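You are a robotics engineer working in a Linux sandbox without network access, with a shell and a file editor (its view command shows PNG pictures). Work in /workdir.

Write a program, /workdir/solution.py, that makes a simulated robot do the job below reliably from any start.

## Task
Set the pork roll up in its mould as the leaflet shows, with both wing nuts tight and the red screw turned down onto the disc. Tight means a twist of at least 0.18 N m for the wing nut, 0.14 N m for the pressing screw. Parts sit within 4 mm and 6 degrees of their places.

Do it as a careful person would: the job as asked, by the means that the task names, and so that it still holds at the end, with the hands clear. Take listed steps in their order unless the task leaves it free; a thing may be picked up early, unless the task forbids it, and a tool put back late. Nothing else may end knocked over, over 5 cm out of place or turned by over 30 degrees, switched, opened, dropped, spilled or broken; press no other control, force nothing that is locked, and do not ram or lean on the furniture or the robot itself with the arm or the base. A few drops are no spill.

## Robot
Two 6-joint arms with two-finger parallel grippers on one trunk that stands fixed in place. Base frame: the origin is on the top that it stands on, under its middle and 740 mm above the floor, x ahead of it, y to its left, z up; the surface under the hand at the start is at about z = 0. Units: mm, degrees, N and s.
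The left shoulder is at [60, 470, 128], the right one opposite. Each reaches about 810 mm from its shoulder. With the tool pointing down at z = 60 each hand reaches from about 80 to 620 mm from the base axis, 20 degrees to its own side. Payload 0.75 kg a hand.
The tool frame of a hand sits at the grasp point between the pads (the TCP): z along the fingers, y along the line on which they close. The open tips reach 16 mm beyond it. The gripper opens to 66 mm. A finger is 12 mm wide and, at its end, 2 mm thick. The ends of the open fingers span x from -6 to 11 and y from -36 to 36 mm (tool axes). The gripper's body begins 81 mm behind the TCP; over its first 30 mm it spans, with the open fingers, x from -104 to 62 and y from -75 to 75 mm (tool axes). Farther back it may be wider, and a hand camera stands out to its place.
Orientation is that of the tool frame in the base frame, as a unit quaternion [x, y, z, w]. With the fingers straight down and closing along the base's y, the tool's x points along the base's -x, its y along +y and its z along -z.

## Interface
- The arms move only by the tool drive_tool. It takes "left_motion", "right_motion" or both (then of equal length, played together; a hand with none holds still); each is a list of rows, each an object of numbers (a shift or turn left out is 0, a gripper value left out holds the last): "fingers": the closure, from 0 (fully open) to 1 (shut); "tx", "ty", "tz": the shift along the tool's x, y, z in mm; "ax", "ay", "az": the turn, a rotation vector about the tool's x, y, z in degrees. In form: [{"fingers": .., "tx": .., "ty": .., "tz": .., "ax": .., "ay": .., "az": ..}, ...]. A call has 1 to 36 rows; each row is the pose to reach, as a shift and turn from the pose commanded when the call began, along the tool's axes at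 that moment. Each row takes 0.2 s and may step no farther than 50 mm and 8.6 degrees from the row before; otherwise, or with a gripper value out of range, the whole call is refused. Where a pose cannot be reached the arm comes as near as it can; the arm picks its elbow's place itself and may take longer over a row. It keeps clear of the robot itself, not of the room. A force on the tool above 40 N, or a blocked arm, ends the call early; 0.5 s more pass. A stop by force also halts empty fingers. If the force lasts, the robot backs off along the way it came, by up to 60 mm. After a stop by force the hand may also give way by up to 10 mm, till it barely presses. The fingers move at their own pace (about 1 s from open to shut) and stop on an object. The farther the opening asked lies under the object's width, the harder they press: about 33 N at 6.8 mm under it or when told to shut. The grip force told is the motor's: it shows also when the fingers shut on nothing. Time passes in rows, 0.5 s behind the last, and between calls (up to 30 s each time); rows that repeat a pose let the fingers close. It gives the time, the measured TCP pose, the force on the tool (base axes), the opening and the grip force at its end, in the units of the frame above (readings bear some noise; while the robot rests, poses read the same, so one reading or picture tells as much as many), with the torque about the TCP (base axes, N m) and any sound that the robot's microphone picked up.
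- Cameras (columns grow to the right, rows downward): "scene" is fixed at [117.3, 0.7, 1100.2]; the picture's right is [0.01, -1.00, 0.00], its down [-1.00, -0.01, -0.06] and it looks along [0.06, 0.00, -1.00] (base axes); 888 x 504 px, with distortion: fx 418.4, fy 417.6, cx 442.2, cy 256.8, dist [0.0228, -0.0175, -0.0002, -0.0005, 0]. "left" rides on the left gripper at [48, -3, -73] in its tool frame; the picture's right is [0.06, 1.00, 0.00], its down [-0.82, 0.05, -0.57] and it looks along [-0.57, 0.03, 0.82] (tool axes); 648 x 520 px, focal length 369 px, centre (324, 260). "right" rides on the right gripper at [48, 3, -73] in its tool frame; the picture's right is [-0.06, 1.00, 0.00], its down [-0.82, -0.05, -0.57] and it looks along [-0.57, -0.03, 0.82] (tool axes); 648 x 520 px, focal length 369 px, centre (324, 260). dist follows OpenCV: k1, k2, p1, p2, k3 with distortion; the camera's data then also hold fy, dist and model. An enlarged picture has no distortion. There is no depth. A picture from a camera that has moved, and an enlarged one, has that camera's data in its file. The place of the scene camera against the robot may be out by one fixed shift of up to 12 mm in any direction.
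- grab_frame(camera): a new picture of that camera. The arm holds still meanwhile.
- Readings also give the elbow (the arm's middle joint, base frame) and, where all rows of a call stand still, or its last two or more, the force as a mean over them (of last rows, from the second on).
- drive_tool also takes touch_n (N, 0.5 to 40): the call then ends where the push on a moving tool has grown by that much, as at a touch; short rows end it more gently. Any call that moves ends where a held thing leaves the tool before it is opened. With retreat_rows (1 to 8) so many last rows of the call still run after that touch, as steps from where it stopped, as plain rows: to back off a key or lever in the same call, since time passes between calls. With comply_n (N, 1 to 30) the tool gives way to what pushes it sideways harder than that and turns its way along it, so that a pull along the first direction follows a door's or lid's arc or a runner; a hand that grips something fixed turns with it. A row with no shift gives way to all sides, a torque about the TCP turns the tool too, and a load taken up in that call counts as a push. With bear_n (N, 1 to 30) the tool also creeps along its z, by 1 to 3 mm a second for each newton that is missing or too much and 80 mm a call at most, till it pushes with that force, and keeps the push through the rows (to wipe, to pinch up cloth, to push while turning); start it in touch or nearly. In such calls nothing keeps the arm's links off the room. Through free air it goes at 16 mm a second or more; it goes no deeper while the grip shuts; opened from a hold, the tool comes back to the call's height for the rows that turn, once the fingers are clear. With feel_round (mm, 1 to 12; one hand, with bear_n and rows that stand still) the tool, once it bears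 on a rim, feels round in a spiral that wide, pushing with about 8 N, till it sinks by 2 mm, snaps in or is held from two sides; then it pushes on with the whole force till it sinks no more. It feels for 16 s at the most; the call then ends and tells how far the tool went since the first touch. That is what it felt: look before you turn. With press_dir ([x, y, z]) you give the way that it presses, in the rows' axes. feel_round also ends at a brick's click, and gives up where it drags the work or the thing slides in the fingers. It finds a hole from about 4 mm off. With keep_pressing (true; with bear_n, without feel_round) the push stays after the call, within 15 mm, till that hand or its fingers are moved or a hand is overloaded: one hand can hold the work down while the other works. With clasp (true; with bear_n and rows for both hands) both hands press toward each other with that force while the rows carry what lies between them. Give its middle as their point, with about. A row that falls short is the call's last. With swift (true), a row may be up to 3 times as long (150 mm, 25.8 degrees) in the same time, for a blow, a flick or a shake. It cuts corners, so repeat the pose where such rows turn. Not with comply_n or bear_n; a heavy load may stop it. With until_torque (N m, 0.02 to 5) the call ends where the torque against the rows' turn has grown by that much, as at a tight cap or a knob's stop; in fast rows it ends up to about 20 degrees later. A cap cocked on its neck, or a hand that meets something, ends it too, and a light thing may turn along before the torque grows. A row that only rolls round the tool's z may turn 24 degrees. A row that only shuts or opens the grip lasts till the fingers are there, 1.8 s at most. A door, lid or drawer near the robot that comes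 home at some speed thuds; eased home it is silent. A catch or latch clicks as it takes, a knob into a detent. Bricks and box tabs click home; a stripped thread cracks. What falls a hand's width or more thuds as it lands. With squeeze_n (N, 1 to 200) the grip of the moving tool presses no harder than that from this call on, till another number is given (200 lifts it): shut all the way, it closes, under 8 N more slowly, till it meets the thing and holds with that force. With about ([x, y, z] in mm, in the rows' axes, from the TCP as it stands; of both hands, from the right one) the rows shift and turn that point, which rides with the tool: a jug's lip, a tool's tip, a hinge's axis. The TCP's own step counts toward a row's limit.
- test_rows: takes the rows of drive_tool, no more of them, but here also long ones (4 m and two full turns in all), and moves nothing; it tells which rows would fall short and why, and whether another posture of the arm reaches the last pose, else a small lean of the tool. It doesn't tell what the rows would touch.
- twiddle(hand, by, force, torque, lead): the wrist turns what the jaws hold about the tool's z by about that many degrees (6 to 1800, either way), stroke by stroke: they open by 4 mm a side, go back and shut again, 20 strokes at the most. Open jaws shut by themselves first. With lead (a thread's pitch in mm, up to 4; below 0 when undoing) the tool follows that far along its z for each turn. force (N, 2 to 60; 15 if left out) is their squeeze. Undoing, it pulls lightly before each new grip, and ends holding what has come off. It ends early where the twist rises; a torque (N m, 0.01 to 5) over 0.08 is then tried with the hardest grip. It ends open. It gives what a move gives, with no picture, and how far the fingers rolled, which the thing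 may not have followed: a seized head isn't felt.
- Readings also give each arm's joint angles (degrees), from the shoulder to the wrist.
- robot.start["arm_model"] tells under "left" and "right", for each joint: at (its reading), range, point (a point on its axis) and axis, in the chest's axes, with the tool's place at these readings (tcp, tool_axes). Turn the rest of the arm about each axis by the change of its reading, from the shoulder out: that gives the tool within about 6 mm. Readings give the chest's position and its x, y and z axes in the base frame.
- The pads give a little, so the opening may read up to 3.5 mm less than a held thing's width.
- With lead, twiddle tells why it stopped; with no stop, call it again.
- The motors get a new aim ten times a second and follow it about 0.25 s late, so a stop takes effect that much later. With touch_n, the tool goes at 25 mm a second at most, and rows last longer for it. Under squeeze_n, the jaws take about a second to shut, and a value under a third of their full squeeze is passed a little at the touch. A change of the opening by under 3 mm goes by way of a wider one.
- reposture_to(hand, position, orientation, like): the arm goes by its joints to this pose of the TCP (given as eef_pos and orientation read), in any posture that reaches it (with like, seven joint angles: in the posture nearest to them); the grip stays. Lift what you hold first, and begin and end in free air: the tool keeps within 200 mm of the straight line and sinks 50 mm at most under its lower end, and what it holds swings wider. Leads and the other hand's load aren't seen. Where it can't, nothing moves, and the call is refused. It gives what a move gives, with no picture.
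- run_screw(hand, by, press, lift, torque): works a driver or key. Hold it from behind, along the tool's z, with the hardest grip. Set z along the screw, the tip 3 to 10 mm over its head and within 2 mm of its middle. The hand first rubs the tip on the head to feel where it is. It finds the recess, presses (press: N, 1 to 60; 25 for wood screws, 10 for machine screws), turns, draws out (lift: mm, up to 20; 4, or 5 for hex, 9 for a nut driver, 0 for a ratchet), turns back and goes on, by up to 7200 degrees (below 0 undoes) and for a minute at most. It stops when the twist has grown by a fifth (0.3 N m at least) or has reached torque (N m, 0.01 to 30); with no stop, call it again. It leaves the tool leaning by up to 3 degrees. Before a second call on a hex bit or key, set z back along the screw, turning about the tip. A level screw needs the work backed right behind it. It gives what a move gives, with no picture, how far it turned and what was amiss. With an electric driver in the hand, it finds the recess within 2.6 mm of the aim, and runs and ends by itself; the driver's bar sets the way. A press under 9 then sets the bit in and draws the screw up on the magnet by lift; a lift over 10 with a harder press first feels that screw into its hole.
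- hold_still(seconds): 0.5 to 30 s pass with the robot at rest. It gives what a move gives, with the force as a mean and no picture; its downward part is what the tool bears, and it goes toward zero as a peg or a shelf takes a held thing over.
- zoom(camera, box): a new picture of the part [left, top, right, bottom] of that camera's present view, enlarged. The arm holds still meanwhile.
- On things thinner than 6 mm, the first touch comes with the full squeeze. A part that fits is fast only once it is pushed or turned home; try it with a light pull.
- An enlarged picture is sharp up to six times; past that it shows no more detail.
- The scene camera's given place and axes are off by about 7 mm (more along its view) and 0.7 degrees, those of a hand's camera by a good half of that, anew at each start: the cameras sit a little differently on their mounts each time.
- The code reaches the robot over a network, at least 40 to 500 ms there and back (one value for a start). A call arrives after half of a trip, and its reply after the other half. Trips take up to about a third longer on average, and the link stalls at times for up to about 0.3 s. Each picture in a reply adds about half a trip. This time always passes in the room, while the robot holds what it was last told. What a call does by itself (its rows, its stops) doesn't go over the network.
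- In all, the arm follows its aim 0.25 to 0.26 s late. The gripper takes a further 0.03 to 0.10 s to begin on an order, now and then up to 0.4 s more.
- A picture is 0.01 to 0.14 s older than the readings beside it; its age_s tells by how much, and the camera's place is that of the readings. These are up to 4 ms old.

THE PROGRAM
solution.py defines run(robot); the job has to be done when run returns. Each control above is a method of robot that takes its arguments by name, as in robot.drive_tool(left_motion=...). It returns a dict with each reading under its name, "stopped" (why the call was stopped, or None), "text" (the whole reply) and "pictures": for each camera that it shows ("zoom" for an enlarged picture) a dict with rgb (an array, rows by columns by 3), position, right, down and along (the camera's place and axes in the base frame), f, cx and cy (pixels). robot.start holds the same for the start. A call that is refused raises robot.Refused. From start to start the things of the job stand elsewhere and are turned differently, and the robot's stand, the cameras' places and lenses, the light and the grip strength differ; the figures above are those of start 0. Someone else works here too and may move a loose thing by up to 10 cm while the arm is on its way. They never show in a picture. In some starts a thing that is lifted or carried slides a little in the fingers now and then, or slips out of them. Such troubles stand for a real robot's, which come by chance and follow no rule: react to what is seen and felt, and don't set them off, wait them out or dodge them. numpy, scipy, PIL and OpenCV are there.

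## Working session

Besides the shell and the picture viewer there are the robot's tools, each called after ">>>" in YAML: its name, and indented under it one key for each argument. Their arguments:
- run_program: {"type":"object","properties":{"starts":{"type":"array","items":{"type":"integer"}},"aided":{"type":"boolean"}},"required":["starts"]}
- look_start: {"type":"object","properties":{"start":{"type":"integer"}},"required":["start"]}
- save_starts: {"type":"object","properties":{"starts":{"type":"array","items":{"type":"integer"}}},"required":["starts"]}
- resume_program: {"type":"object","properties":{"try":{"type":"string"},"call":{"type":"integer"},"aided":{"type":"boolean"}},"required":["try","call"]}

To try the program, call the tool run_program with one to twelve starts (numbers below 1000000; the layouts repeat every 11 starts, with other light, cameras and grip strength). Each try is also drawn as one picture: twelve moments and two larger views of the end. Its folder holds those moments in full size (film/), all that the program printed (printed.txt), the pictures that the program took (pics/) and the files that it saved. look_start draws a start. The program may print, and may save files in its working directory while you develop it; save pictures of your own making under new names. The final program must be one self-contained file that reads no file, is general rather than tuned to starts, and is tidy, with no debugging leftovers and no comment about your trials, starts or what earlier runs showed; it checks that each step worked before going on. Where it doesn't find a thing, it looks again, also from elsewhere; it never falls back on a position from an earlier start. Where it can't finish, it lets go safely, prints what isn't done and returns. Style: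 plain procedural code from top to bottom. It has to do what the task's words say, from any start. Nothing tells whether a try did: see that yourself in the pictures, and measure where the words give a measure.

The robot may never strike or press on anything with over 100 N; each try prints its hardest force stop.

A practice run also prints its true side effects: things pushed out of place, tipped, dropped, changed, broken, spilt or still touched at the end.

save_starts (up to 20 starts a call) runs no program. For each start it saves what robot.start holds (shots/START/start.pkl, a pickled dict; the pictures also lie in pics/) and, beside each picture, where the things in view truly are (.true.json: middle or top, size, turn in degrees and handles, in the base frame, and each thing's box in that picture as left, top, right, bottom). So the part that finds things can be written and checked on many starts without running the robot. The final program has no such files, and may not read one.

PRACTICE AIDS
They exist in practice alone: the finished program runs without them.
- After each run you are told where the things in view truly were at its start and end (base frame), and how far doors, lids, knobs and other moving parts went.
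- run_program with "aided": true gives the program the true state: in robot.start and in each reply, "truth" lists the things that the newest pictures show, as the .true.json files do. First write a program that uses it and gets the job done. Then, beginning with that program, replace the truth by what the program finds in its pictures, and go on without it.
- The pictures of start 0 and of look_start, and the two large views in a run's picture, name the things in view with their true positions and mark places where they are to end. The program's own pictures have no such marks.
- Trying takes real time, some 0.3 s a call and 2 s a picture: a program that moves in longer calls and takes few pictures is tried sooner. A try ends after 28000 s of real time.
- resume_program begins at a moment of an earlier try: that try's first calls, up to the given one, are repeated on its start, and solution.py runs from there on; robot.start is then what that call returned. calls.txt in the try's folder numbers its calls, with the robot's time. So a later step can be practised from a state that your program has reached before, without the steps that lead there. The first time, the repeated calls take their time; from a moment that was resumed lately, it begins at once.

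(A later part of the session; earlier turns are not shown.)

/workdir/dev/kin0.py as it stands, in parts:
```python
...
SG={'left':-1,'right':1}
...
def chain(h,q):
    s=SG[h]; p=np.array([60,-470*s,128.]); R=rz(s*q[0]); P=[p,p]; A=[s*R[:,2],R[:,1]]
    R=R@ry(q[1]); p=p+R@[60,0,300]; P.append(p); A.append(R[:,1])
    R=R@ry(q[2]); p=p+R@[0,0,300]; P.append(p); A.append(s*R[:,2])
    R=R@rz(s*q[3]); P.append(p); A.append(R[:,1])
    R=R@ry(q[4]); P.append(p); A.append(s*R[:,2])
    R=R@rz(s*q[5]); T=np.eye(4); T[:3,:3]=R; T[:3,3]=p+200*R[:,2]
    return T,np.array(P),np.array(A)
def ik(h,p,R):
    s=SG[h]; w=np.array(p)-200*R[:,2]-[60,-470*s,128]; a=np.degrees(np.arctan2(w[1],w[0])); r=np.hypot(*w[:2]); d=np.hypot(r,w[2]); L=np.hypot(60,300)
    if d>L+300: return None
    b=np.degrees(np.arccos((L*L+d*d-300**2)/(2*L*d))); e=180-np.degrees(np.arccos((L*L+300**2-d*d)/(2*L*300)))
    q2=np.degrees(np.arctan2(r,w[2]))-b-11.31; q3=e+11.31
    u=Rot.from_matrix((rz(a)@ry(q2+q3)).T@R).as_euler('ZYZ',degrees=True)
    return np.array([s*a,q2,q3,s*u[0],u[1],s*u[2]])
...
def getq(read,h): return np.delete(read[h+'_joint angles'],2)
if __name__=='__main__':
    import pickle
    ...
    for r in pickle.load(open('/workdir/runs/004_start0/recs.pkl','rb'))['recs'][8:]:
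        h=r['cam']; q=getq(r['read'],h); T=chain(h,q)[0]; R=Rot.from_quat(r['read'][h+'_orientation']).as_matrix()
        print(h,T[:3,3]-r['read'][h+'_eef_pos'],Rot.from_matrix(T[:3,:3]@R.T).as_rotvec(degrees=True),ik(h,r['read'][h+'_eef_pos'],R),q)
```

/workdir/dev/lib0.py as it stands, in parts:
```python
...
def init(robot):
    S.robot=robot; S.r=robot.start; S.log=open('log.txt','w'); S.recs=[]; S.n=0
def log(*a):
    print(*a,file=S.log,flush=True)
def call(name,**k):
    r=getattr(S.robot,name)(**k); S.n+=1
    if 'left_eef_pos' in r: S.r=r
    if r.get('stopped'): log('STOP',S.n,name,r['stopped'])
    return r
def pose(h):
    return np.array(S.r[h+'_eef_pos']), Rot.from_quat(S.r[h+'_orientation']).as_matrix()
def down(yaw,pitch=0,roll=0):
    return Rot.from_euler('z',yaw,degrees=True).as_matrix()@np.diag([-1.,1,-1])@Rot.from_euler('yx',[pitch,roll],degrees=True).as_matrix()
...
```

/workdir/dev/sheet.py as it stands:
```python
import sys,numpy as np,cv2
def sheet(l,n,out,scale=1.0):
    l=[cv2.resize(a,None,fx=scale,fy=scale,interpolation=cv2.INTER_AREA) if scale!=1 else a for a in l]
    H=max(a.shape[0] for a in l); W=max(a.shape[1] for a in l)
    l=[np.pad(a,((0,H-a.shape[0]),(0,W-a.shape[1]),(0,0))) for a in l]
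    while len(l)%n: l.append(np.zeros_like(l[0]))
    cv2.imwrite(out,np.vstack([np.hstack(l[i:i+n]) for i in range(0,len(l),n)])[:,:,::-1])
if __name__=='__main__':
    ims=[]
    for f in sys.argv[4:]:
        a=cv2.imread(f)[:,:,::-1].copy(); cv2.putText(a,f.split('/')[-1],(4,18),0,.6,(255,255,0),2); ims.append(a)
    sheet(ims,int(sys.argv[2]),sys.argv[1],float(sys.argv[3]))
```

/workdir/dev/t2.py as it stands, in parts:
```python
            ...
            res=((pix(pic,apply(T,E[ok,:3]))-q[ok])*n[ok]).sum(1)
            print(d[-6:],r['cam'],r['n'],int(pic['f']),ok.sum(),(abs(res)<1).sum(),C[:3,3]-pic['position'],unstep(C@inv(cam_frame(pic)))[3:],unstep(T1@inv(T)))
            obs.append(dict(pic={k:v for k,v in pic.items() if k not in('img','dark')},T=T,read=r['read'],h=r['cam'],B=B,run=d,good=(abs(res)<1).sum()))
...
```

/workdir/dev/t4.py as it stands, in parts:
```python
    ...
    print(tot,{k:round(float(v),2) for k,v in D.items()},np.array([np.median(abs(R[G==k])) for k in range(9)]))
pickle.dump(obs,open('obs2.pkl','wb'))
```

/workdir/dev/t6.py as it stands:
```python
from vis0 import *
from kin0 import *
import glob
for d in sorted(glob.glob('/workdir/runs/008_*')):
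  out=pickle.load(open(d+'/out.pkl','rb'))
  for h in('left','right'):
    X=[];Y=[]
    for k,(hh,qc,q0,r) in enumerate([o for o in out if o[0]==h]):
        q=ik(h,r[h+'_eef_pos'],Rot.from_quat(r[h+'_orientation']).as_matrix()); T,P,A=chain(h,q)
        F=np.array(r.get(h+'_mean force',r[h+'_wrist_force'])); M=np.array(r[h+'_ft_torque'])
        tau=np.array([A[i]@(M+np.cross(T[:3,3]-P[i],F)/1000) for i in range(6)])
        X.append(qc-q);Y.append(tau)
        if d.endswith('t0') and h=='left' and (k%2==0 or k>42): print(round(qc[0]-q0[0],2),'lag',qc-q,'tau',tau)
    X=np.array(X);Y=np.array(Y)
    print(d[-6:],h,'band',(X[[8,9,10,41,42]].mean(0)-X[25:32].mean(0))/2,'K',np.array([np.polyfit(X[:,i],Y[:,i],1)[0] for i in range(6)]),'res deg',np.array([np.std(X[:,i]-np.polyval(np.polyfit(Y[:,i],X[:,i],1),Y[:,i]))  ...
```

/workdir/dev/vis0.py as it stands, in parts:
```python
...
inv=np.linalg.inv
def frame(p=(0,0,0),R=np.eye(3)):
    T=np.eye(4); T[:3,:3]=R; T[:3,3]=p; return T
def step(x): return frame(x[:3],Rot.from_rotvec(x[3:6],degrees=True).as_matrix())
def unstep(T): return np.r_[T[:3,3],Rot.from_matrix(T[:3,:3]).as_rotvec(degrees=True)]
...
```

```bash
cd /workdir/dev; python3 t6.py
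```

```text
0.0 lag [-0.08  0.78 -0.96  0.26  0.4  -0.05] tau [-0.04  0.49  2.03  0.01  1.28 -0.04]
0.3 lag [ 0.05  0.3  -0.42  0.67  0.31  0.11] tau [-0.04  0.16  0.44 -0.1   0.11  0.  ]
0.6 lag [ 0.11  0.17 -0.76  0.52  0.88 -0.16] tau [-0.08 -0.17 -1.38 -0.12 -1.1  -0.03]
0.9 lag [ 0.1  -0.16 -0.37  0.56  0.5   0.07] tau [ 0.09  0.16 -0.61 -0.02 -0.73 -0.  ]
1.2 lag [ 0.02 -0.37 -0.2   0.3   0.57 -0.  ] tau [-0.18  0.25 -1.59 -0.14 -1.45  0.03]
1.5 lag [ 0.1  -0.44 -0.37  0.55  0.23  0.21] tau [-0.01  0.86  0.19 -0.12 -0.53 -0.01]
1.35 lag [-0.03 -0.2  -0.53  0.29  0.34  0.11] tau [-0.07  0.53 -0.53  0.05 -0.53 -0.02]
1.05 lag [ 0.08  0.09 -0.68 -0.13 -0.1  -0.04] tau [ 0.08  0.64  1.21  0.07  0.66 -0.01]
0.75 lag [-0.01  0.35 -0.6   0.35  0.15 -0.34] tau [ 0.04  0.42  1.52  0.08  1.08 -0.02]
0.45 lag [ 0.03  0.61 -0.73  0.04  0.12  0.02] tau [0.07 0.29 1.4  0.09 1.1  0.  ]
0.15 lag [-0.08  0.55 -0.5   0.02 -0.29 -0.35] tau [ 0.17  0.42  2.17  0.17  1.49 -0.  ]
-0.15 lag [-0.08  0.64 -0.55  0.04 -0.09 -0.01] tau [0.04 0.32 1.67 0.11 1.29 0.02]
-0.45 lag [-0.2   0.58 -0.72  0.33 -0.13 -0.37] tau [0.   0.36 2.05 0.11 1.58 0.04]
-0.75 lag [-0.13  0.66 -0.83  0.09  0.1  -0.46] tau [ 0.22  0.44  2.14  0.18  1.49 -0.03]
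-1.05 lag [-0.17  0.5  -0.37  0.22 -0.28 -0.16] tau [0.19 0.24 1.24 0.21 1.02 0.01]
-1.35 lag [ 0.07  0.62 -0.56 -0.05  0.   -0.19] tau [-0.06  0.1   1.33  0.04  0.96 -0.02]
-1.5 lag [-0.03  0.75 -0.71 -0.01  0.18 -0.37] tau [-0.07 -0.31  0.36  0.08  0.61  0.05]
-1.2 lag [ 0.21  0.43 -0.42  0.35  0.43  0.03] tau [-0.26 -0.1  -0.07 -0.18 -0.15  0.02]
-0.9 lag [ 0.07  0.07 -0.29  0.43  0.14  0.04] tau [-0.18  0.18  0.22 -0.14 -0.04 -0.03]
-0.6 lag [ 0.02 -0.12 -0.15  0.38  0.34 -0.12] tau [-0.14 -0.26 -1.58 -0.15 -1.27 -0.05]
-0.3 lag [ 0.07 -0.42 -0.29  0.54  0.51 -0.05] tau [-0.05 -0.03 -2.21 -0.19 -1.78 -0.02]
0.0 lag [ 0.11 -0.53 -0.4   0.26  0.1   0.25] tau [-0.28  0.73 -0.32 -0.18 -0.83  0.02]
1.5 lag [ 0.06 -0.78  0.16  0.4   0.22  0.16] tau [-0.09  0.05 -2.27 -0.08 -1.95 -0.02]
-1.5 lag [ 0.04  0.71 -0.68  0.12 -0.3  -0.29] tau [-0.05  0.4   2.09  0.08  1.58 -0.01]
0.0 lag [-0.03 -0.7   0.33  0.37 -0.07 -0.  ] tau [ 0.09 -0.07 -2.02 -0.03 -1.58 -0.01]
1.5 lag [ 0.07 -0.7   0.34  0.22 -0.17  0.25] tau [-0.11  0.19 -1.76 -0.12 -1.64 -0.04]
0.0 lag [-0.12  0.47 -0.26  0.13 -0.55 -0.21] tau [-0.03  0.42  1.87  0.05  1.4   0.01]
-1.5 lag [-0.04  0.57 -0.71  0.14  0.2  -0.37] tau [-0.09  0.3   1.88  0.08  1.52  0.03]
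0.0 lag [-0.01 -0.83 -0.05  0.47  0.68  0.13] tau [-0.14 -0.02 -2.1  -0.15 -1.74 -0.02]
0.5 lag [ 0.23 -0.74 -0.06  0.49  0.44  0.02] tau [-0.09 -0.03 -2.34 -0.12 -1.97 -0.01]
0.0 lag [-0.03 -0.19 -0.63  0.12  0.33  0.1 ] tau [ 0.08  0.42 -0.29  0.12 -0.32  0.01]
-0.5 lag [-0.06  0.32 -0.6   0.17 -0.13 -0.27] tau [ 0.08  0.42  1.6   0.1   1.17 -0.02]
0.0 lag [ 0.02 -0.22 -0.04  0.57  0.29  0.06] tau [ 0.1  -0.36 -1.37 -0.01 -1.02 -0.04]
0.7 lag [ 0.21 -0.61 -0.1   0.59  0.34  0.09] tau [-0.26 -0.1  -2.3  -0.18 -1.85  0.02]
0.0 lag [-0.04  0.03 -0.47  0.09 -0.38 -0.13] tau [ 0.11  0.75  1.15  0.13  0.62 -0.  ]
-0.7 lag [-0.31  0.65 -0.78  0.31 -0.04 -0.25] tau [0.1  0.56 2.07 0.14 1.49 0.03]
0.0 lag [ 0.1   0.03 -0.2   0.48  0.13  0.03] tau [-0.06 -0.09 -0.57 -0.07 -0.53  0.03]
start0 left band [ 0.11 -0.51  0.1   0.13  0.21  0.22] K [-0.64  0.04 -3.76 -0.42 -2.55 -0.01] res deg [0.09 0.48 0.2  0.14 0.23 0.2 ]
start0 right band [ 0.08 -0.37  0.26  0.21  0.23  0.08] K [-0.09  0.2  -4.24 -0.38 -2.78 -0.04] res deg [0.17 0.34 0.14 0.15 0.17 0.22]
start4 left band [ 0.11 -0.56  0.26  0.24  0.21  0.24] K [-0.34  0.36 -5.1  -0.32 -2.96 -0.05] res deg [0.11 0.42 0.15 0.16 0.21 0.2 ]
start4 right band [ 0.1  -0.46  0.31  0.21  0.2   0.06] K [-0.28  0.32 -4.66 -0.41 -3.38 -0.07] res deg [0.12 0.34 0.12 0.13 0.14 0.18]
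start6 left band [ 0.05 -0.57  0.26  0.25  0.34  0.14] K [-0.22  0.57 -4.47 -0.37 -3.86 -0.02] res deg [0.11 0.38 0.21 0.14 0.17 0.21]
start6 right band [ 0.06 -0.43  0.39  0.16  0.22  0.12] K [-0.11  0.45 -4.57 -0.46 -3.37 -0.06] res deg [0.13 0.29 0.11 0.13 0.14 0.21]
```

```bash
cd /workdir; cat > solution.py <<'E'
import sys; sys.path.insert(0,'/workdir/dev')
from lib0 import *
from kin0 import *
from vis0 import frame,step,unstep,inv
BAND=np.array([.1,.5,.3,.2,.22,.15])
def run(robot):
    init(robot); rng=np.random.default_rng(0); res={}
    for h in('left','right'):
        s=-SG[h]; Tc=frame(*pose(h))
        def send(Ts):
            nonlocal Tc
            call('drive_tool',**{h+'_motion':[dict(zip(('tx','ty','tz','ax','ay','az'),map(float,unstep(inv(Tc)@T)))) for T in Ts]}); Tc=Ts[-1]
        def go(T):
            d=unstep(inv(Tc)@T); n=int(max(np.linalg.norm(d[:3])/35,np.linalg.norm(d[3:])/7))+1; send([Tc@step(d*(i+1)/n) for i in range(n)])
        go(frame([240,250*s,260],down(-30*s)))
        for k in range(15):
            G=frame([rng.uniform(180,340),s*rng.uniform(30,330),rng.uniform(200,240)],down(-30*s+rng.uniform(-30,30)))
            go(G); mode=k%3; q=ik(h,G[:3,3],G[:3,:3]); T,P,A=chain(h,q)
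            J=np.vstack([G[:3,:3].T@np.cross(A,T[:3,3]-P).T*np.pi/180,G[:3,:3].T@A.T]); I=np.zeros(6); hist=[]; lean=None
            for it in range(7):
                e=unstep(inv(frame(*pose(h)))@G); hist.append(np.linalg.norm(e[:3])); e[3:]*=.5
                dq=np.linalg.solve(J,e); sg=np.tanh(dq/.05)
                if mode==0:
                    I+=e; send([G@step(I)])
                elif mode==1:
                    if it: I+=.6*e
                    send([G@step(I+J@(.8*BAND*sg))]*2+[G@step(I)])
                else:
                    if it: I+=.8*e
                    send([G@step(I+J@(.5*BAND*sg))]*2+[G@step(I)])
            hist.append(np.linalg.norm(unstep(inv(frame(*pose(h)))@G)[:3]))
            call('hold_still',seconds=3); e=unstep(inv(frame(*pose(h)))@G)
            log(mode,h,np.array(hist),'later',e,'I',I[:3])
        go(frame([300,300*s,260],down(0)))
E
```

```text
(no output)
```

>>> run_program:
  starts: [1]

```text
start 1: the program crashed; ended at 61 s after 40 calls; force stops 0; side effects: none; picture: runs/009_start1/film.png
truly, at the start (base frame, mm): mould tube middle [127.0, 236.0, 55.0], turned -84.0 degrees; wrapped pork roll middle [349.0, 295.0, 50.0], turned -63.0 degrees; pressing disc middle [217.0, 463.0, 13.0], turned -72.0 degrees; mould crossbar middle [91.0, -161.0, 5.0], turned -64.0 degrees; wing nut middle [243.0, -140.0, 12.0], turned -104.0 degrees; wing nut middle [215.0, -222.0, 12.0], turned -91.0 degrees; pressing screw middle [366.0, -249.0, 44.0], turned -112.0 degrees; mould base middle [240.0, 40.0, 83.0], turned -90.0 degrees; screw block middle [366.0, -249.0, 18.0], turned -112.0 degrees; leaflet middle [711.0, 171.0, 133.0], turned -91.0 degrees
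truly, at the end (base frame, mm): mould tube middle [127.0, 236.0, 55.0], turned -84.0 degrees; wrapped pork roll middle [349.0, 295.0, 50.0], turned -63.0 degrees; pressing disc middle [217.0, 463.0, 13.0], turned -72.0 degrees; mould crossbar middle [91.0, -161.0, 5.0], turned -64.0 degrees; wing nut middle [243.0, -140.0, 12.0], turned -104.0 degrees; wing nut middle [215.0, -222.0, 12.0], turned -91.0 degrees; pressing screw middle [366.0, -249.0, 44.0], turned -112.0 degrees; mould base middle [240.0, 40.0, 83.0], turned -90.0 degrees; screw block middle [366.0, -249.0, 18.0], turned -112.0 degrees; leaflet middle [711.0, 171.0, 133.0], turned -91.0 degrees
Traceback (most recent call last):
  File "solution.py", line 27, in run
    send([G@step(I+J@(.8*BAND*sg))]*2+[G@step(I)])
    ~~~~^^^^^^^^^^^^^^^^^^^^^^^^^^^^^^^^^^^^^^^^^^
  File "solution.py", line 12, in send
    call('drive_tool',**{h+'_motion':[dict(zip(('tx','ty','tz','ax','ay','az'),map(float,unstep(inv(Tc)@T)))) for T in Ts]}); Tc=Ts[-1]
    ~~~~^^^^^^^^^^^^^^^^^^^^^^^^^^^^^^^^^^^^^^^^^^^^^^^^^^^^^^^^^^^^^^^^^^^^^^^^^^^^^^^^^^^^^^^^^^^^^^^^^^^^^^^^^^^^^^^^^^^^
  File "/workdir/dev/lib0.py", line 10, in call
    r=getattr(S.robot,name)(**k); S.n+=1
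Refused: row 1 steps farther than a row can; nothing moved
```

```bash
cd /workdir; sort runs/009*/log.txt
```

```text
0 left [20.22 20.34 20.26 20.3  20.22 20.14 20.14 20.06] later [ -8.29 -17.86   2.48   0.62  -0.29  -1.11] I [ -60.92 -126.94   14.98]
0 left [4.27 1.33 2.49 5.09 5.19 2.52 2.21 3.  ] later [ 1.38 -0.45  2.55 -0.09  0.31 -0.07] I [-0.08 -0.24 -7.42]
1 left [4.39 2.4  1.53 0.89 0.82 0.8  0.72 0.65] later [-0.03 -0.38  0.43  0.02  0.11  0.02] I [ 0.71  0.39 -1.02]
2 left [3.31 1.75 0.64 0.25 0.14 0.17 0.23 0.31] later [-0.5   0.5  -0.13  0.    0.    0.09] I [ 1.75 -0.57 -0.97]
```

```bash
cd /workdir; sed -i "s/    for h in('left','right'):/    move('left',[330,330,260],down(0)); move('right',[330,-330,260],down(0))\n    for h in('left','right'):/; s/mode=k%3/mode=1+k%2/; s/range(15)/range(10)/" solution.py
```

```text
(no output)
```

>>> run_program:
  starts: [1]

```text
start 1: the program ran to its end; ended at 309 s after 186 calls; force stops 0; side effects: none; picture: runs/010_start1/film.png
truly, at the start (base frame, mm): mould tube middle [127.0, 236.0, 55.0], turned -84.0 degrees; wrapped pork roll middle [349.0, 295.0, 50.0], turned -63.0 degrees; pressing disc middle [217.0, 463.0, 13.0], turned -72.0 degrees; mould crossbar middle [91.0, -161.0, 5.0], turned -64.0 degrees; wing nut middle [243.0, -140.0, 12.0], turned -104.0 degrees; wing nut middle [215.0, -222.0, 12.0], turned -91.0 degrees; pressing screw middle [366.0, -249.0, 44.0], turned -112.0 degrees; mould base middle [240.0, 40.0, 83.0], turned -90.0 degrees; screw block middle [366.0, -249.0, 18.0], turned -112.0 degrees; leaflet middle [711.0, 171.0, 133.0], turned -91.0 degrees
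truly, at the end (base frame, mm): mould tube middle [127.0, 236.0, 55.0], turned -84.0 degrees; wrapped pork roll middle [349.0, 295.0, 50.0], turned -63.0 degrees; pressing disc middle [217.0, 463.0, 13.0], turned -72.0 degrees; mould crossbar middle [91.0, -161.0, 5.0], turned -64.0 degrees; wing nut middle [243.0, -140.0, 12.0], turned -104.0 degrees; wing nut middle [215.0, -222.0, 12.0], turned -91.0 degrees; pressing screw middle [366.0, -249.0, 44.0], turned -112.0 degrees; screw block middle [366.0, -249.0, 18.0], turned -112.0 degrees; mould base middle [240.0, 40.0, 83.0], turned -90.0 degrees
```

```bash
cd /workdir; sort runs/010*/log.txt
```

```text
1 left [1.8  1.54 1.62 1.55 1.42 0.5  0.7  0.54] later [ 0.24 -0.15 -0.11  0.    0.    0.02] I [-4.09  0.15  0.61]
1 left [2.54 2.11 1.46 1.53 1.14 1.08 0.64 0.54] later [-0.51  0.15  0.51  0.11 -0.03  0.09] I [-1.97 -0.06 -0.04]
1 left [2.89 2.53 2.42 1.45 0.77 0.9  0.57 0.57] later [ 0.64 -0.11  0.81  0.    0.23  0.  ] I [-2.95 -1.53 -1.59]
1 left [3.1  2.8  2.83 1.16 1.01 0.95 0.62 0.51] later [-0.01 -0.14  0.67 -0.14  0.21 -0.42] I [-3.74  2.18  0.12]
1 left [5.43 3.67 1.76 1.1  1.45 1.58 1.21 0.44] later [-0.01 -0.11  0.36 -0.06 -0.1   0.03] I [-2.83  1.7  -0.52]
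1 right [2.22 1.68 1.56 1.64 1.1  1.18 0.51 0.63] later [ 0.2  -0.55  0.51 -0.11 -0.03  0.14] I [-1.51 -0.51 -2.86]
1 right [2.37 1.8  2.52 2.19 1.09 1.45 1.19 0.77] later [-0.56 -0.06  0.33 -0.23 -0.04  0.01] I [ 0.32 -0.79 -5.11]
1 right [3.69 2.38 1.39 0.93 0.71 1.43 1.1  0.44] later [-0.34 -0.32  0.38  0.11  0.23 -0.14] I [-1.07 -0.25 -0.52]
1 right [4.   3.25 0.66 0.93 0.41 0.29 0.51 0.35] later [ 0.06  0.09  0.22 -0.01  0.26 -0.06] I [ 0.28 -1.01 -2.09]
1 right [4.67 2.88 1.36 0.68 0.72 1.45 1.56 0.56] later [-0.5  -0.22 -0.08  0.1   0.13 -0.11] I [-0.75 -0.8  -0.9 ]
2 left [1.14 3.65 2.28 1.48 1.59 1.2  0.95 0.87] later [ 0.37  0.65 -0.27 -0.21  0.15  0.36] I [-3.38 -1.54  3.01]
2 left [2.75 1.41 1.53 0.52 0.44 0.31 0.42 0.12] later [ 0.03  0.03  0.46 -0.44  0.14  0.05] I [-2.81  0.93 -1.4 ]
2 left [4.83 3.8  1.88 1.25 1.18 1.48 1.95 1.48] later [ 0.22  0.11 -1.43  0.13  0.09 -0.04] I [-2.05 -0.62 -1.72]
2 left [4.96 3.82 2.56 4.92 4.56 4.68 1.14 0.66] later [ 0.41 -0.06  0.61  0.06 -0.15 -0.08] I [-0.36  0.94 -4.  ]
2 left [5.38 4.08 2.29 2.31 1.29 0.24 0.97 0.97] later [-0.18 -0.82  0.04 -0.03  0.25 -0.  ] I [-3.16 -0.14  1.61]
2 right [1.81 1.3  4.24 3.95 3.66 2.61 1.07 1.37] later [-0.62 -0.17  2.16  0.    0.    0.04] I [  2.05  -1.02 -10.45]
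2 right [3.12 3.02 1.9  1.54 0.59 0.2  2.07 1.62] later [ 1.17 -0.47  0.01 -0.    0.36  0.06] I [-0.53 -1.21 -1.7 ]
2 right [3.51 2.91 0.65 0.78 1.07 0.44 0.72 0.48] later [-0.34  0.35 -0.26 -0.22 -0.05 -0.06] I [-0.09 -1.19 -1.65]
2 right [3.68 2.9  0.86 0.98 1.44 1.26 1.91 1.9 ] later [-0.91 -0.84 -1.13 -0.12 -0.4   0.35] I [ 1.94 -0.08 -4.87]
2 right [4.89 4.86 1.08 1.01 1.07 1.53 1.35 1.31] later [ 0.48  0.62 -0.66 -0.1  -0.05 -0.09] I [ 1.89 -1.6  -6.28]
move left [330. 330. 260.] err [ 3.3 -1.9 -1.5] [-0.11 -0.23  0.23] F [5.5, -2.6, 1.6] q [27.4, -9.7, 0.0, 95.0, 0.0, 94.5, 27.6]
move right [ 330. -330.  260.] err [ 2.5  0.1 -2. ] [0.46 0.46 0.11] F [6.8, 2.5, 3.3] q [26.8, -9.7, 0.0, 95.1, 0.7, 94.9, 26.7]
```

```bash
cd /workdir/dev; python3 -c "
from vis0 import *
from sheet import sheet
R=pickle.load(open('/workdir/runs/008_start0/recs.pkl','rb'))['recs']
print([(r['cam'],r['read'][r['cam']+'_opening']) for r in R])
for s in (4,6): print([(r['read'][r['cam']+'_opening']) for r in pickle.load(open(f'/workdir/runs/008_start{s}/recs.pkl','rb'))['recs']])
g=lambda a:(255*(a/255.)**.6).astype(np.uint8)
sheet([g(R[i]['pic']['rgb']) for i in (0,2,3,5)],2,'../v/a.png',1)"
```

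```text
[('left', 65.8), ('left', 43.1), ('left', 20.1), ('left', 0.0), ('left', 65.8), ('right', 66.3), ('right', 42.6), ('right', 20.1), ('right', 0.0), ('right', 65.9)]
[65.8, 43.0, 19.9, 0.0, 65.8, 66.4, 42.9, 20.0, 0.0, 65.7]
[66.0, 42.8, 19.8, 0.0, 65.6, 65.9, 42.7, 20.0, 0.0, 66.3]
```

View /workdir/v/a.png

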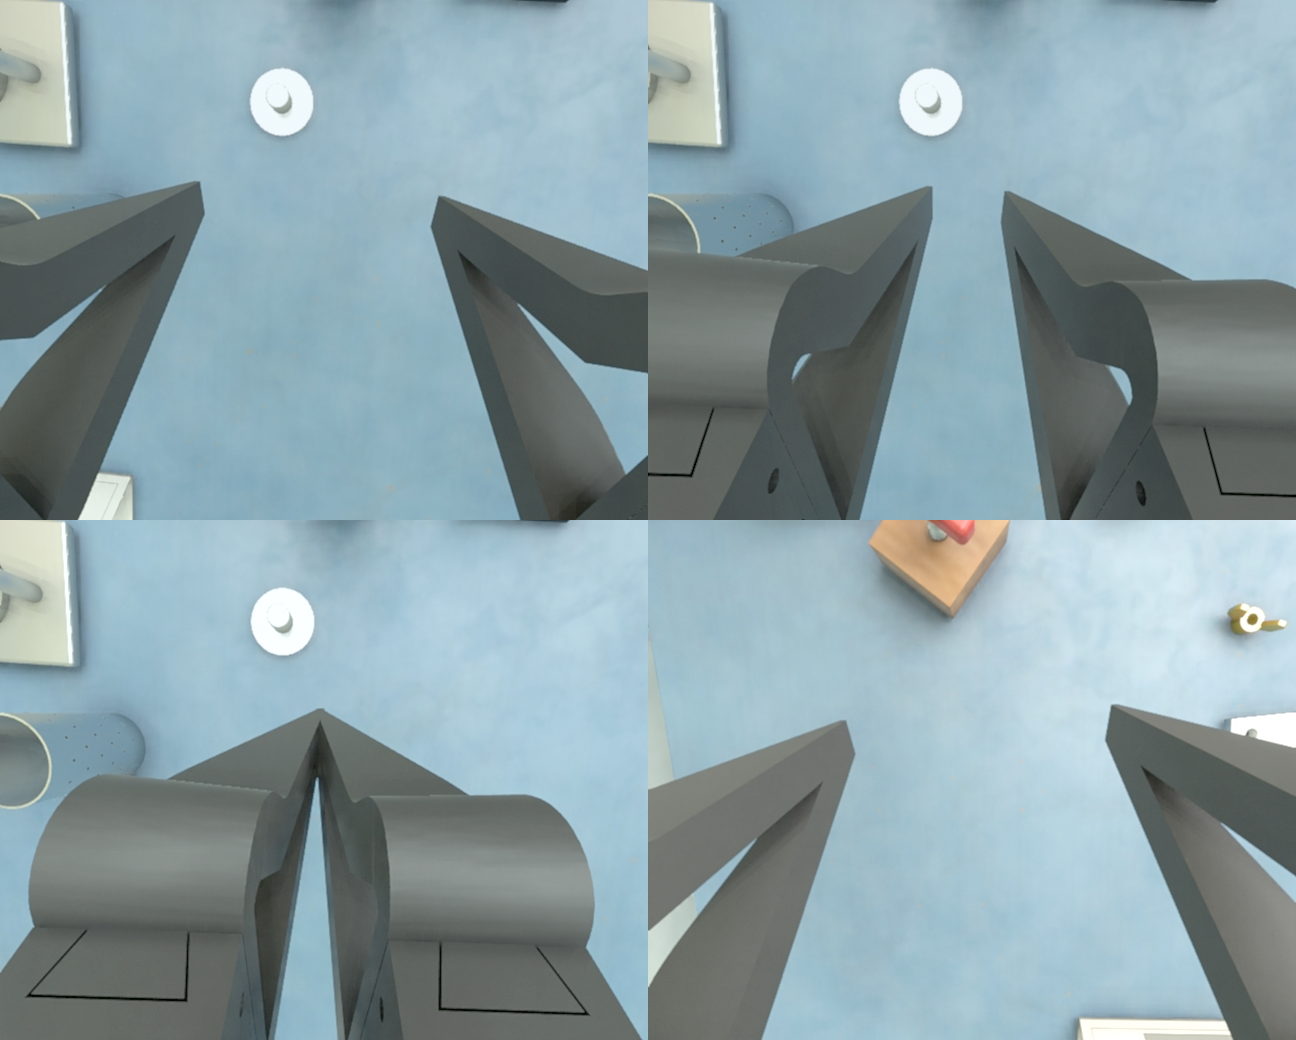

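```bash
mkdir -p /workdir/src && cd /workdir/src && cat > a_head.py <<'E'
"""Sets a pork roll up in its mould: tube, roll, disc, crossbar, wing nuts, pressing screw.

Units are mm and degrees. Poses are 4x4 matrices in the frame of the table; a part's own
frame has its origin in the middle of its foot, z up and x along its length.
"""
from types import SimpleNamespace

import cv2
import numpy as np
from numpy.linalg import inv, norm
from scipy.optimize import least_squares
from scipy.spatial import ConvexHull
from scipy.spatial.transform import Rotation

HANDS = ("left", "right")
OTHER = {"left": "right", "right": "left"}
SIDE = {"left": 1, "right": -1}


# ---------------------------------------------------------------- poses

def frame(position=(0, 0, 0), axes=np.eye(3)):
    pose = np.eye(4)
    pose[:3, :3], pose[:3, 3] = axes, position
    return pose


def shift(x=0, y=0, z=0):
    return frame((x, y, z))


def spin(axis, degrees):
    c, s = np.cos(np.radians(degrees)), np.sin(np.radians(degrees))
    i, j = {"x": (1, 2), "y": (2, 0), "z": (0, 1)}[axis]
    pose = np.eye(4)
    pose[i, i], pose[i, j], pose[j, i], pose[j, j] = c, -s, s, c
    return pose


def from_six(six):
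    """The pose for a shift and a rotation vector."""
    return frame(six[:3], cv2.Rodrigues(np.radians(np.array(six[3:6], float)))[0])


def to_six(pose):
    return np.r_[pose[:3, 3], Rotation.from_matrix(pose[:3, :3]).as_rotvec(degrees=True)]


def carried(pose, points):
    return np.asarray(points, float) @ pose[:3, :3].T + pose[:3, 3]


def heading(vector):
    return np.degrees(np.arctan2(vector[1], vector[0]))


def wrapped(degrees, period=360):
    return (degrees + period / 2) % period - period / 2


def tilt(pose):
    """The angle between a pose's z and the vertical."""
    return np.degrees(np.arccos(np.clip(pose[2, 2], -1, 1)))


def downward(position, yaw=0, lean=0):
    """A tool pose with the fingers down and the camera looking toward yaw."""
    return shift(*position) @ spin("z", yaw) @ spin("y", 180 + lean)


E
cat > b_shapes.py <<'E'
# ---------------------------------------------------------------- shapes

def solid(corners, tint=None, outline=True):
    """A convex body. Its tint weighs red, green and blue so that it stands out from its ground."""
    hull = ConvexHull(corners)
    return SimpleNamespace(corners=hull.points[hull.vertices], tint=tint, outline=outline,
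                           planes=np.unique(hull.equations.round(5), axis=0))


def turned(profile, x=0, sides=40):
    """The corners of a round body from its (radius, height) pairs."""
    angles = np.arange(sides) * 2 * np.pi / sides
    return [(x + r * np.cos(a), r * np.sin(a), z) for r, z in profile for a in angles]


def box(half_x, half_y, low, high):
    return [(x, y, z) for x in (-half_x, half_x) for y in (-half_y, half_y) for z in (low, high)]


def rounded_box(half, radius):
    angles = np.radians([0, 30, 60, 90])
    ball = np.array([(np.cos(a) * np.cos(b), np.sin(a) * np.cos(b), np.sin(b)) for a in angles for b in angles])
    corner = np.array(half) - radius + radius * ball
    return np.vstack([corner * signs for signs in box(1, 1, -1, 1)])


def circle(radius, z, x=0, count=36):
    """Points on a sharp edge, each with the edge's direction."""
    a = (np.arange(count) + 0.5) * 2 * np.pi / count
    return np.c_[x + radius * np.cos(a), radius * np.sin(a), 0 * a + z, -np.sin(a), np.cos(a), 0 * a]


def line(start, end, count):
    start, way = np.array(start, float), np.subtract(end, start)
    return np.c_[start + np.outer((np.arange(count) + 0.5) / count, way), np.tile(way / norm(way), (count, 1))]


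def rectangle(half_x, half_y, z, spacing=4):
    corners = [(half_x, -half_y, z), (half_x, half_y, z), (-half_x, half_y, z), (-half_x, -half_y, z)]
    return np.vstack([line(corners[i - 1], corners[i], int(2 * (half_x, half_y)[i % 2] / spacing)) for i in range(4)])


def shape(solids, edges=()):
    return SimpleNamespace(solids=solids, edges=np.vstack([np.zeros((0, 6)), *edges]))


E
cat > c_fit.py <<'E'
# ---------------------------------------------------------------- fitting shapes to pictures

def pixels(view, points):
    """Where points of the table frame lie in a view."""
    p = carried(inv(view.pose), points)
    return view.centre + view.f * p[:, :2] / np.maximum(p[:, 2:], 1)


def in_picture(view, spots, margin):
    return np.all((spots > margin) & (spots < np.array(view.image.shape[1::-1]) - margin), axis=1)


def blocked(points, eye, body, grow):
    """Which points a convex body, grown by so much, hides from the eye."""
    height = points @ body.planes[:, :3].T + body.planes[:, 3] - grow
    slope = (eye - points) @ body.planes[:, :3].T
    cross = -height / np.where(abs(slope) < 1e-9, 1e-9, slope)
    enter = np.where(slope < 0, cross, 0).max(axis=1, initial=0)
    leave = np.where(slope >= 0, cross, 1).min(axis=1, initial=1)
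    return enter < leave


def outline(view, pose, body, spacing):
    """Points on a convex body's silhouette, each with its direction along it."""
    spots = pixels(view, carried(pose, body.corners))
    order = cv2.convexHull(spots.astype(np.float32), returnPoints=False).ravel()
    order = np.r_[order, order[0]]
    corners, run = body.corners[order], np.r_[0, np.cumsum(norm(np.diff(spots[order], axis=0), axis=1))]
    at = np.arange(1, run[-1], max(spacing, run[-1] / 300))
    i = np.searchsorted(run, at) - 1
    way = corners[i + 1] - corners[i]
    return np.c_[corners[i] + way * ((at - run[i]) / (run[i + 1] - run[i]))[:, None], way / norm(way, axis=1)[:, None]]


def visible_edges(view, form, pose, screens):
    """The shape's edge points that the view can show, as rows of point, direction and tint."""
    eye = (inv(pose) @ view.pose)[:3, 3]
    groups = [(form.edges, None)] + [(outline(view, pose, b, 6), b) for b in form.solids if b.outline]
    rows = []
    for edge, owner in groups:
        points, tint = edge[:, :3], owner.tint if owner and owner.tint else (0, 0, 0)
        behind = points + 2 * (points - eye) if any(tint) else points
        seen = np.ones(len(edge), bool)
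        for body in form.solids:
            if body is not owner:
                seen &= ~blocked(behind if owner and body.tint == owner.tint else points, eye, body, -0.2)
        rows.append(np.c_[edge, np.tile(tint, (len(edge), 1))][seen])
    rows = np.vstack(rows)
    rows = rows[in_picture(view, pixels(view, carried(pose, rows[:, :3])), 3)]
    for body, place in [*screens, *view.screens]:
        rows = rows[~blocked(carried(inv(place) @ pose, rows[:, :3]), (inv(place) @ view.pose)[:3, 3], body, 0.5)]
    return rows


def edge_pixels(view, pose, rows):
    """The pixels of edge points and the edges' outward normals there."""
    spots = pixels(view, carried(pose, rows[:, :3]))
    along = pixels(view, carried(pose, rows[:, :3] + 0.1 * rows[:, 3:6])) - spots
    return spots, along[:, ::-1] * (1, -1) / (norm(along, axis=1)[:, None] + 1e-9)


def contrast(view, spots, normals, tints, offsets):
    """How sharply the picture changes at these offsets along each normal."""
    grid = spots[:, None] + offsets[:, None] * normals[:, None] - 0.5
    along = normals[:, None, ::-1] * (1, -1)
    colours = sum(cv2.remap(view.image, (grid + k * along).astype(np.float32), None, cv2.INTER_LINEAR,
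                            borderMode=cv2.BORDER_REPLICATE) for k in (-1, 0, 1)) / 3
    change = colours[:, :-2] - colours[:, 2:]
    return np.where(tints.any(axis=1)[:, None], 2 * np.einsum("ijk,ik->ij", change, tints), norm(change, axis=2))


def nearest_edges(view, spots, normals, tints, reach):
    """For each pixel, the offset of the likeliest edge along its normal, and whether there is one."""
    offsets = np.arange(-reach - 1.5, reach + 1.6, 0.5)
    strength, offsets = contrast(view, spots, normals, tints, offsets), offsets[2:-2]
    left, middle, right = strength[:, :-2], strength[:, 1:-1], strength[:, 2:]
    peak = (middle >= left) & (middle > right) & (middle > 5)
    score = np.sqrt(middle * peak) * np.exp(-0.5 * (offsets / reach) ** 2)
    best = np.arange(len(spots)), score.argmax(axis=1)
    fine = 0.25 * (left[best] - right[best]) / np.minimum(left[best] - 2 * middle[best] + right[best], -1e-6)
    return offsets[best[1]] + np.clip(fine, -0.5, 0.5), peak[best]


def best_shift(view, form, pose, screens, reach):
    """The shift in the picture, within reach pixels, that lays the shape's edges on the picture's."""
    rows = visible_edges(view, form, pose, screens)
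    if len(rows) < 10:
        return np.zeros(2)
    spots, normals = edge_pixels(view, pose, rows)
    stride = max(1, reach / 20)
    smooth = cv2.GaussianBlur(view.image, (0, 0), stride)
    slope_x, slope_y = (cv2.Sobel(smooth, cv2.CV_32F, *d) * stride / 8 for d in ((1, 0), (0, 1)))
    shifts = np.stack(np.meshgrid(*[np.arange(-reach, reach + 0.1, stride)] * 2), axis=-1).reshape(-1, 2)
    grid = (spots + shifts[:, None] - 0.5).astype(np.float32)
    change = -(cv2.remap(slope_x, grid, None, cv2.INTER_NEAREST) * normals[:, :1]
               + cv2.remap(slope_y, grid, None, cv2.INTER_NEAREST) * normals[:, 1:])
    strength = np.where(rows[:, 6:].any(axis=1), 2 * (change * rows[:, 6:]).sum(axis=2), norm(change, axis=2))
    return shifts[np.clip(strength, 0, 20).sum(axis=1).argmax()]


def fit(views, form, pose, doubt, screens=(), reaches=(10, 7, 5, 3, 2), pivot=np.eye(4)):
    """Moves a shape till its edges lie on those in the views.

    doubt tells how far the given pose may be out, as shifts and turns about the pivot in the shape's
    frame. The result holds the pose, the share of edge points that were found, and its information.
    """
    six, prior = np.zeros(6), np.diag(1 / np.square(doubt, dtype=float))
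    moved = lambda change: pose @ pivot @ from_six(change) @ inv(pivot)
    information, share, count = prior, 0, 0
    for reach in reaches:
        targets, count = [], 0
        for view in views:
            rows = visible_edges(view, form, moved(six), screens)
            if len(rows):
                spots, normals = edge_pixels(view, moved(six), rows)
                offsets, found = nearest_edges(view, spots, normals, rows[:, 6:], reach)
                targets.append((view, rows[found, :3], (spots + offsets[:, None] * normals)[found], normals[found]))
                count += len(rows)
        if count < 10:
            return SimpleNamespace(pose=pose, share=0, count=count, information=prior)

        def misses(change):
            place = moved(change)
            return np.concatenate([((pixels(v, carried(place, p)) - q) * n).sum(axis=1) for v, p, q, n in targets])

        for scale in (1, 0.5, 0.3, 0.3):
            miss = misses(six)
            slopes = np.array([(misses(six + 0.01 * e) - miss) / 0.01 for e in np.eye(6)]).T
            weights = 1 / (1 + (miss / (scale * reach)) ** 2) ** 2 / max(1, reach / 2) ** 2
            information = slopes.T @ (slopes * weights[:, None]) + prior
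            six = six - np.linalg.solve(information, slopes.T @ (weights * miss) + prior @ six)
        share = np.sum(abs(misses(six)) < 1.2) / count
    return SimpleNamespace(pose=moved(six), share=share, count=count, information=information)


E
cd ../dev; cat > t7.py <<'E'
import pickle,sys
exec(''.join(open('/workdir/src/'+f).read() for f in('a_head.py','b_shapes.py','c_fit.py')))
from kin0 import chain,getq
from sheet import sheet
np.set_printoptions(precision=2, suppress=True, linewidth=170)
obs=pickle.load(open('obs2.pkl','rb'))
def camf(pic): return frame(pic['position'],Rotation.from_matrix(np.c_[pic['right'],pic['down'],pic['along']]).as_matrix())
def mkview(pic,pose): return SimpleNamespace(pose=pose,f=pic['f'],centre=np.array([pic['cx'],pic['cy']]),image=cv2.GaussianBlur(pic['rgb'].astype(np.float32),(0,0),.8),screens=[])
def toolf(read,h): return frame(read[h+'_eef_pos'],Rotation.from_quat(read[h+'_orientation']).as_matrix())
def draw(view,form,pose,screens=(),k=1.0,crop=None):
    img=cv2.resize(np.clip(view.image,0,255).astype(np.uint8),None,fx=k,fy=k,interpolation=cv2.INTER_CUBIC)
    rows=visible_edges(view,form,pose,screens)
    if len(rows):
        u,n=edge_pixels(view,pose,rows); d,f=nearest_edges(view,u,n,rows[:,6:],2)
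        for p,ok in zip(u,f&(abs(d)<1.2)): cv2.circle(img,tuple(int(v) for v in np.round((p*k-.5)*4)),5,(255,0,255) if ok else (0,255,255),-1,cv2.LINE_AA,2)
        if crop:
            c=(u.min(0)+u.max(0))/2*k; x,y=int(max(0,min(img.shape[1]-crop,c[0]-crop/2))),int(max(0,min(img.shape[0]-crop,c[1]-crop/2))); img=img[y:y+crop,x:x+crop]
    return img
MN={h:np.mean([to_six(inv(toolf(o['read'],h))@camf(o['pic'])) for o in obs if o['h']==h],0) for h in HANDS}
def finger_form(g,o):
    E=[]
    for s in(1,-1):
        P=lambda x,y,z:(x,s*(o/2+y),z)
        E+=[line(P(g[0],g[1],g[2]),P(g[3],g[4],-40),40),line(P(g[0],g[1],g[2]),P(g[5],g[1],g[2]),8)[1:-1],line(P(g[5]+g[8],g[9],g[2]),P(g[6],g[7],-10),25)[1:]]
    return shape([],E)
def calib(run,h,mount=None):
    O=[o for o in obs if o['run'].endswith(run) and o['h']==h]
    def res(x):
        out=[]
        for o in O:
            q=getq(o['read'],h); C=from_six(x[12:18])@chain(h,q+x[:6])[0]@inv(chain(h,q)[0])@camf(o['pic'])@from_six(x[6:12]); e=to_six(inv(o['B']@inv(o['T']))@C); out.append(e*[1,1,1,6,6,6])
        return np.r_[np.ravel(out),x*np.r_[[.1]*6,[.05]*3,[.5]*3,[.05]*3,[.5]*3]]
    return least_squares(res,np.zeros(18),loss='soft_l1').x
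if __name__=='__main__':
    print(MN)
    sets=[]
    for s in(0,4,6):
        R=pickle.load(open(f'/workdir/runs/008_start{s}/recs.pkl','rb'))['recs']
        for h in HANDS:
            x=calib(f'start{s}',h); sets.append(dict(h=h,M0=from_six(MN[h])@from_six(x[6:12]),d=np.zeros(6),pics=[(r['pic'],o) for r,o in zip([r for r in R if r['cam']==h],[66,42.9,19.8,0,66]) if o>0]))
    g=np.array([-4,0,16,-18,3,4,11,10,0,1.])
    for reach in(20,14,10,6,4,3,2):
        tg=[]
        for k,S in enumerate(sets):
            for pic,o in S['pics']:
                v=mkview(pic,S['M0']@from_six(S['d'])); rows=finger_form(g,o).edges; u,n=edge_pixels(v,np.eye(4),rows); d,f=nearest_edges(v,u,n,np.zeros((len(u),3)),reach); f&=in_picture(v,u,4)
                tg.append((k,v,o,f,(u+d[:,None]*n)[f],n[f]))
        def res(x):
            out=[]
            for k,v,o,f,q,n in tg:
                v.pose=sets[k]['M0']@from_six(x[10+6*k:16+6*k]); out.append(((pixels(v,finger_form(x[:10],o).edges[f,:3])-q)*n).sum(1))
            return np.r_[np.concatenate(out),x[10:]*np.tile([.2,.2,.2,3,3,3],6),x[8]*3]
        sol=least_squares(res,np.r_[g,np.ravel([S['d'] for S in sets])],loss='soft_l1',f_scale=max(.3,reach/8),max_nfev=12); g=sol.x[:10]
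        for k,S in enumerate(sets): S['d']=sol.x[10+6*k:16+6*k]
        print(reach,g,np.median(abs(sol.fun)),np.mean(abs(sol.fun)<1))
    for S in sets: print(S['h'],to_six(inv(from_six(MN[S['h']]))@S['M0']),S['d'])
    sheet([draw(v,finger_form(g,o),np.eye(4)) for k,v,o,f,q,n in (tg[0],tg[14])],2,'../v/a.png')
E
python3 t7.py
```

```text
{'left': array([ 47.55,  -2.55, -73.33, -28.1 , -26.42,  83.59]), 'right': array([ 47.67,   2.91, -72.92, -26.89, -28.53,  90.16])}
20 [ -3.28   0.38  16.18 -21.44   5.45   5.48  12.32  11.81   1.34   1.89] 0.4448460031453789 0.8052179069077973
14 [ -2.24   0.1   15.84 -22.37   5.78   7.41  12.91  13.28   0.32   1.98] 0.12811219181838673 0.979296066252588
10 [ -1.59   0.09  16.77 -22.26   5.89   8.38  13.7   13.78   0.     1.78] 0.11361197875492046 0.9905688181550251
6 [ -1.58   0.09  16.37 -22.13   5.85   8.38  13.65  13.59  -0.     1.87] 0.10626625396233871 0.9944002357795462
4 [ -1.57   0.09  16.34 -22.11   5.85   8.37  13.64  13.6    0.     1.92] 0.1010833005232055 0.9964633068081344
3 [ -1.56   0.08  16.32 -22.1    5.85   8.37  13.64  13.6   -0.     1.94] 0.10070578213617576 0.9961663226186965
2 [ -1.55   0.08  16.32 -22.1    5.85   8.37  13.65  13.6    0.     1.97] 0.09599620473602763 0.9961640601947477
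left [ 1.66  1.4  -7.    0.04 -0.27 -0.15] [-0.53 -1.14  0.67 -0.03  0.25 -0.06]
right [-1.34 -2.54  3.92  0.05 -0.05 -0.06] [ 0.26  0.23 -0.2   0.01 -0.36  0.19]
left [-2.65 -1.28  0.35 -0.44  0.15  0.07] [ 0.1   1.5  -1.02  0.1   0.18  0.05]
right [-1.89 -6.45 -7.04 -0.22 -0.21  0.02] [ 0.59  0.7  -1.15 -0.02 -0.26  0.04]
left [-0.85  3.44 -0.55  0.13 -0.15 -0.15] [-0.59 -1.27  1.31 -0.08  0.4  -0.25]
right [ 2.59  1.17  2.    0.41 -0.11 -0.06] [ 0.54 -0.16  0.31 -0.   -0.5   0.4 ]
```

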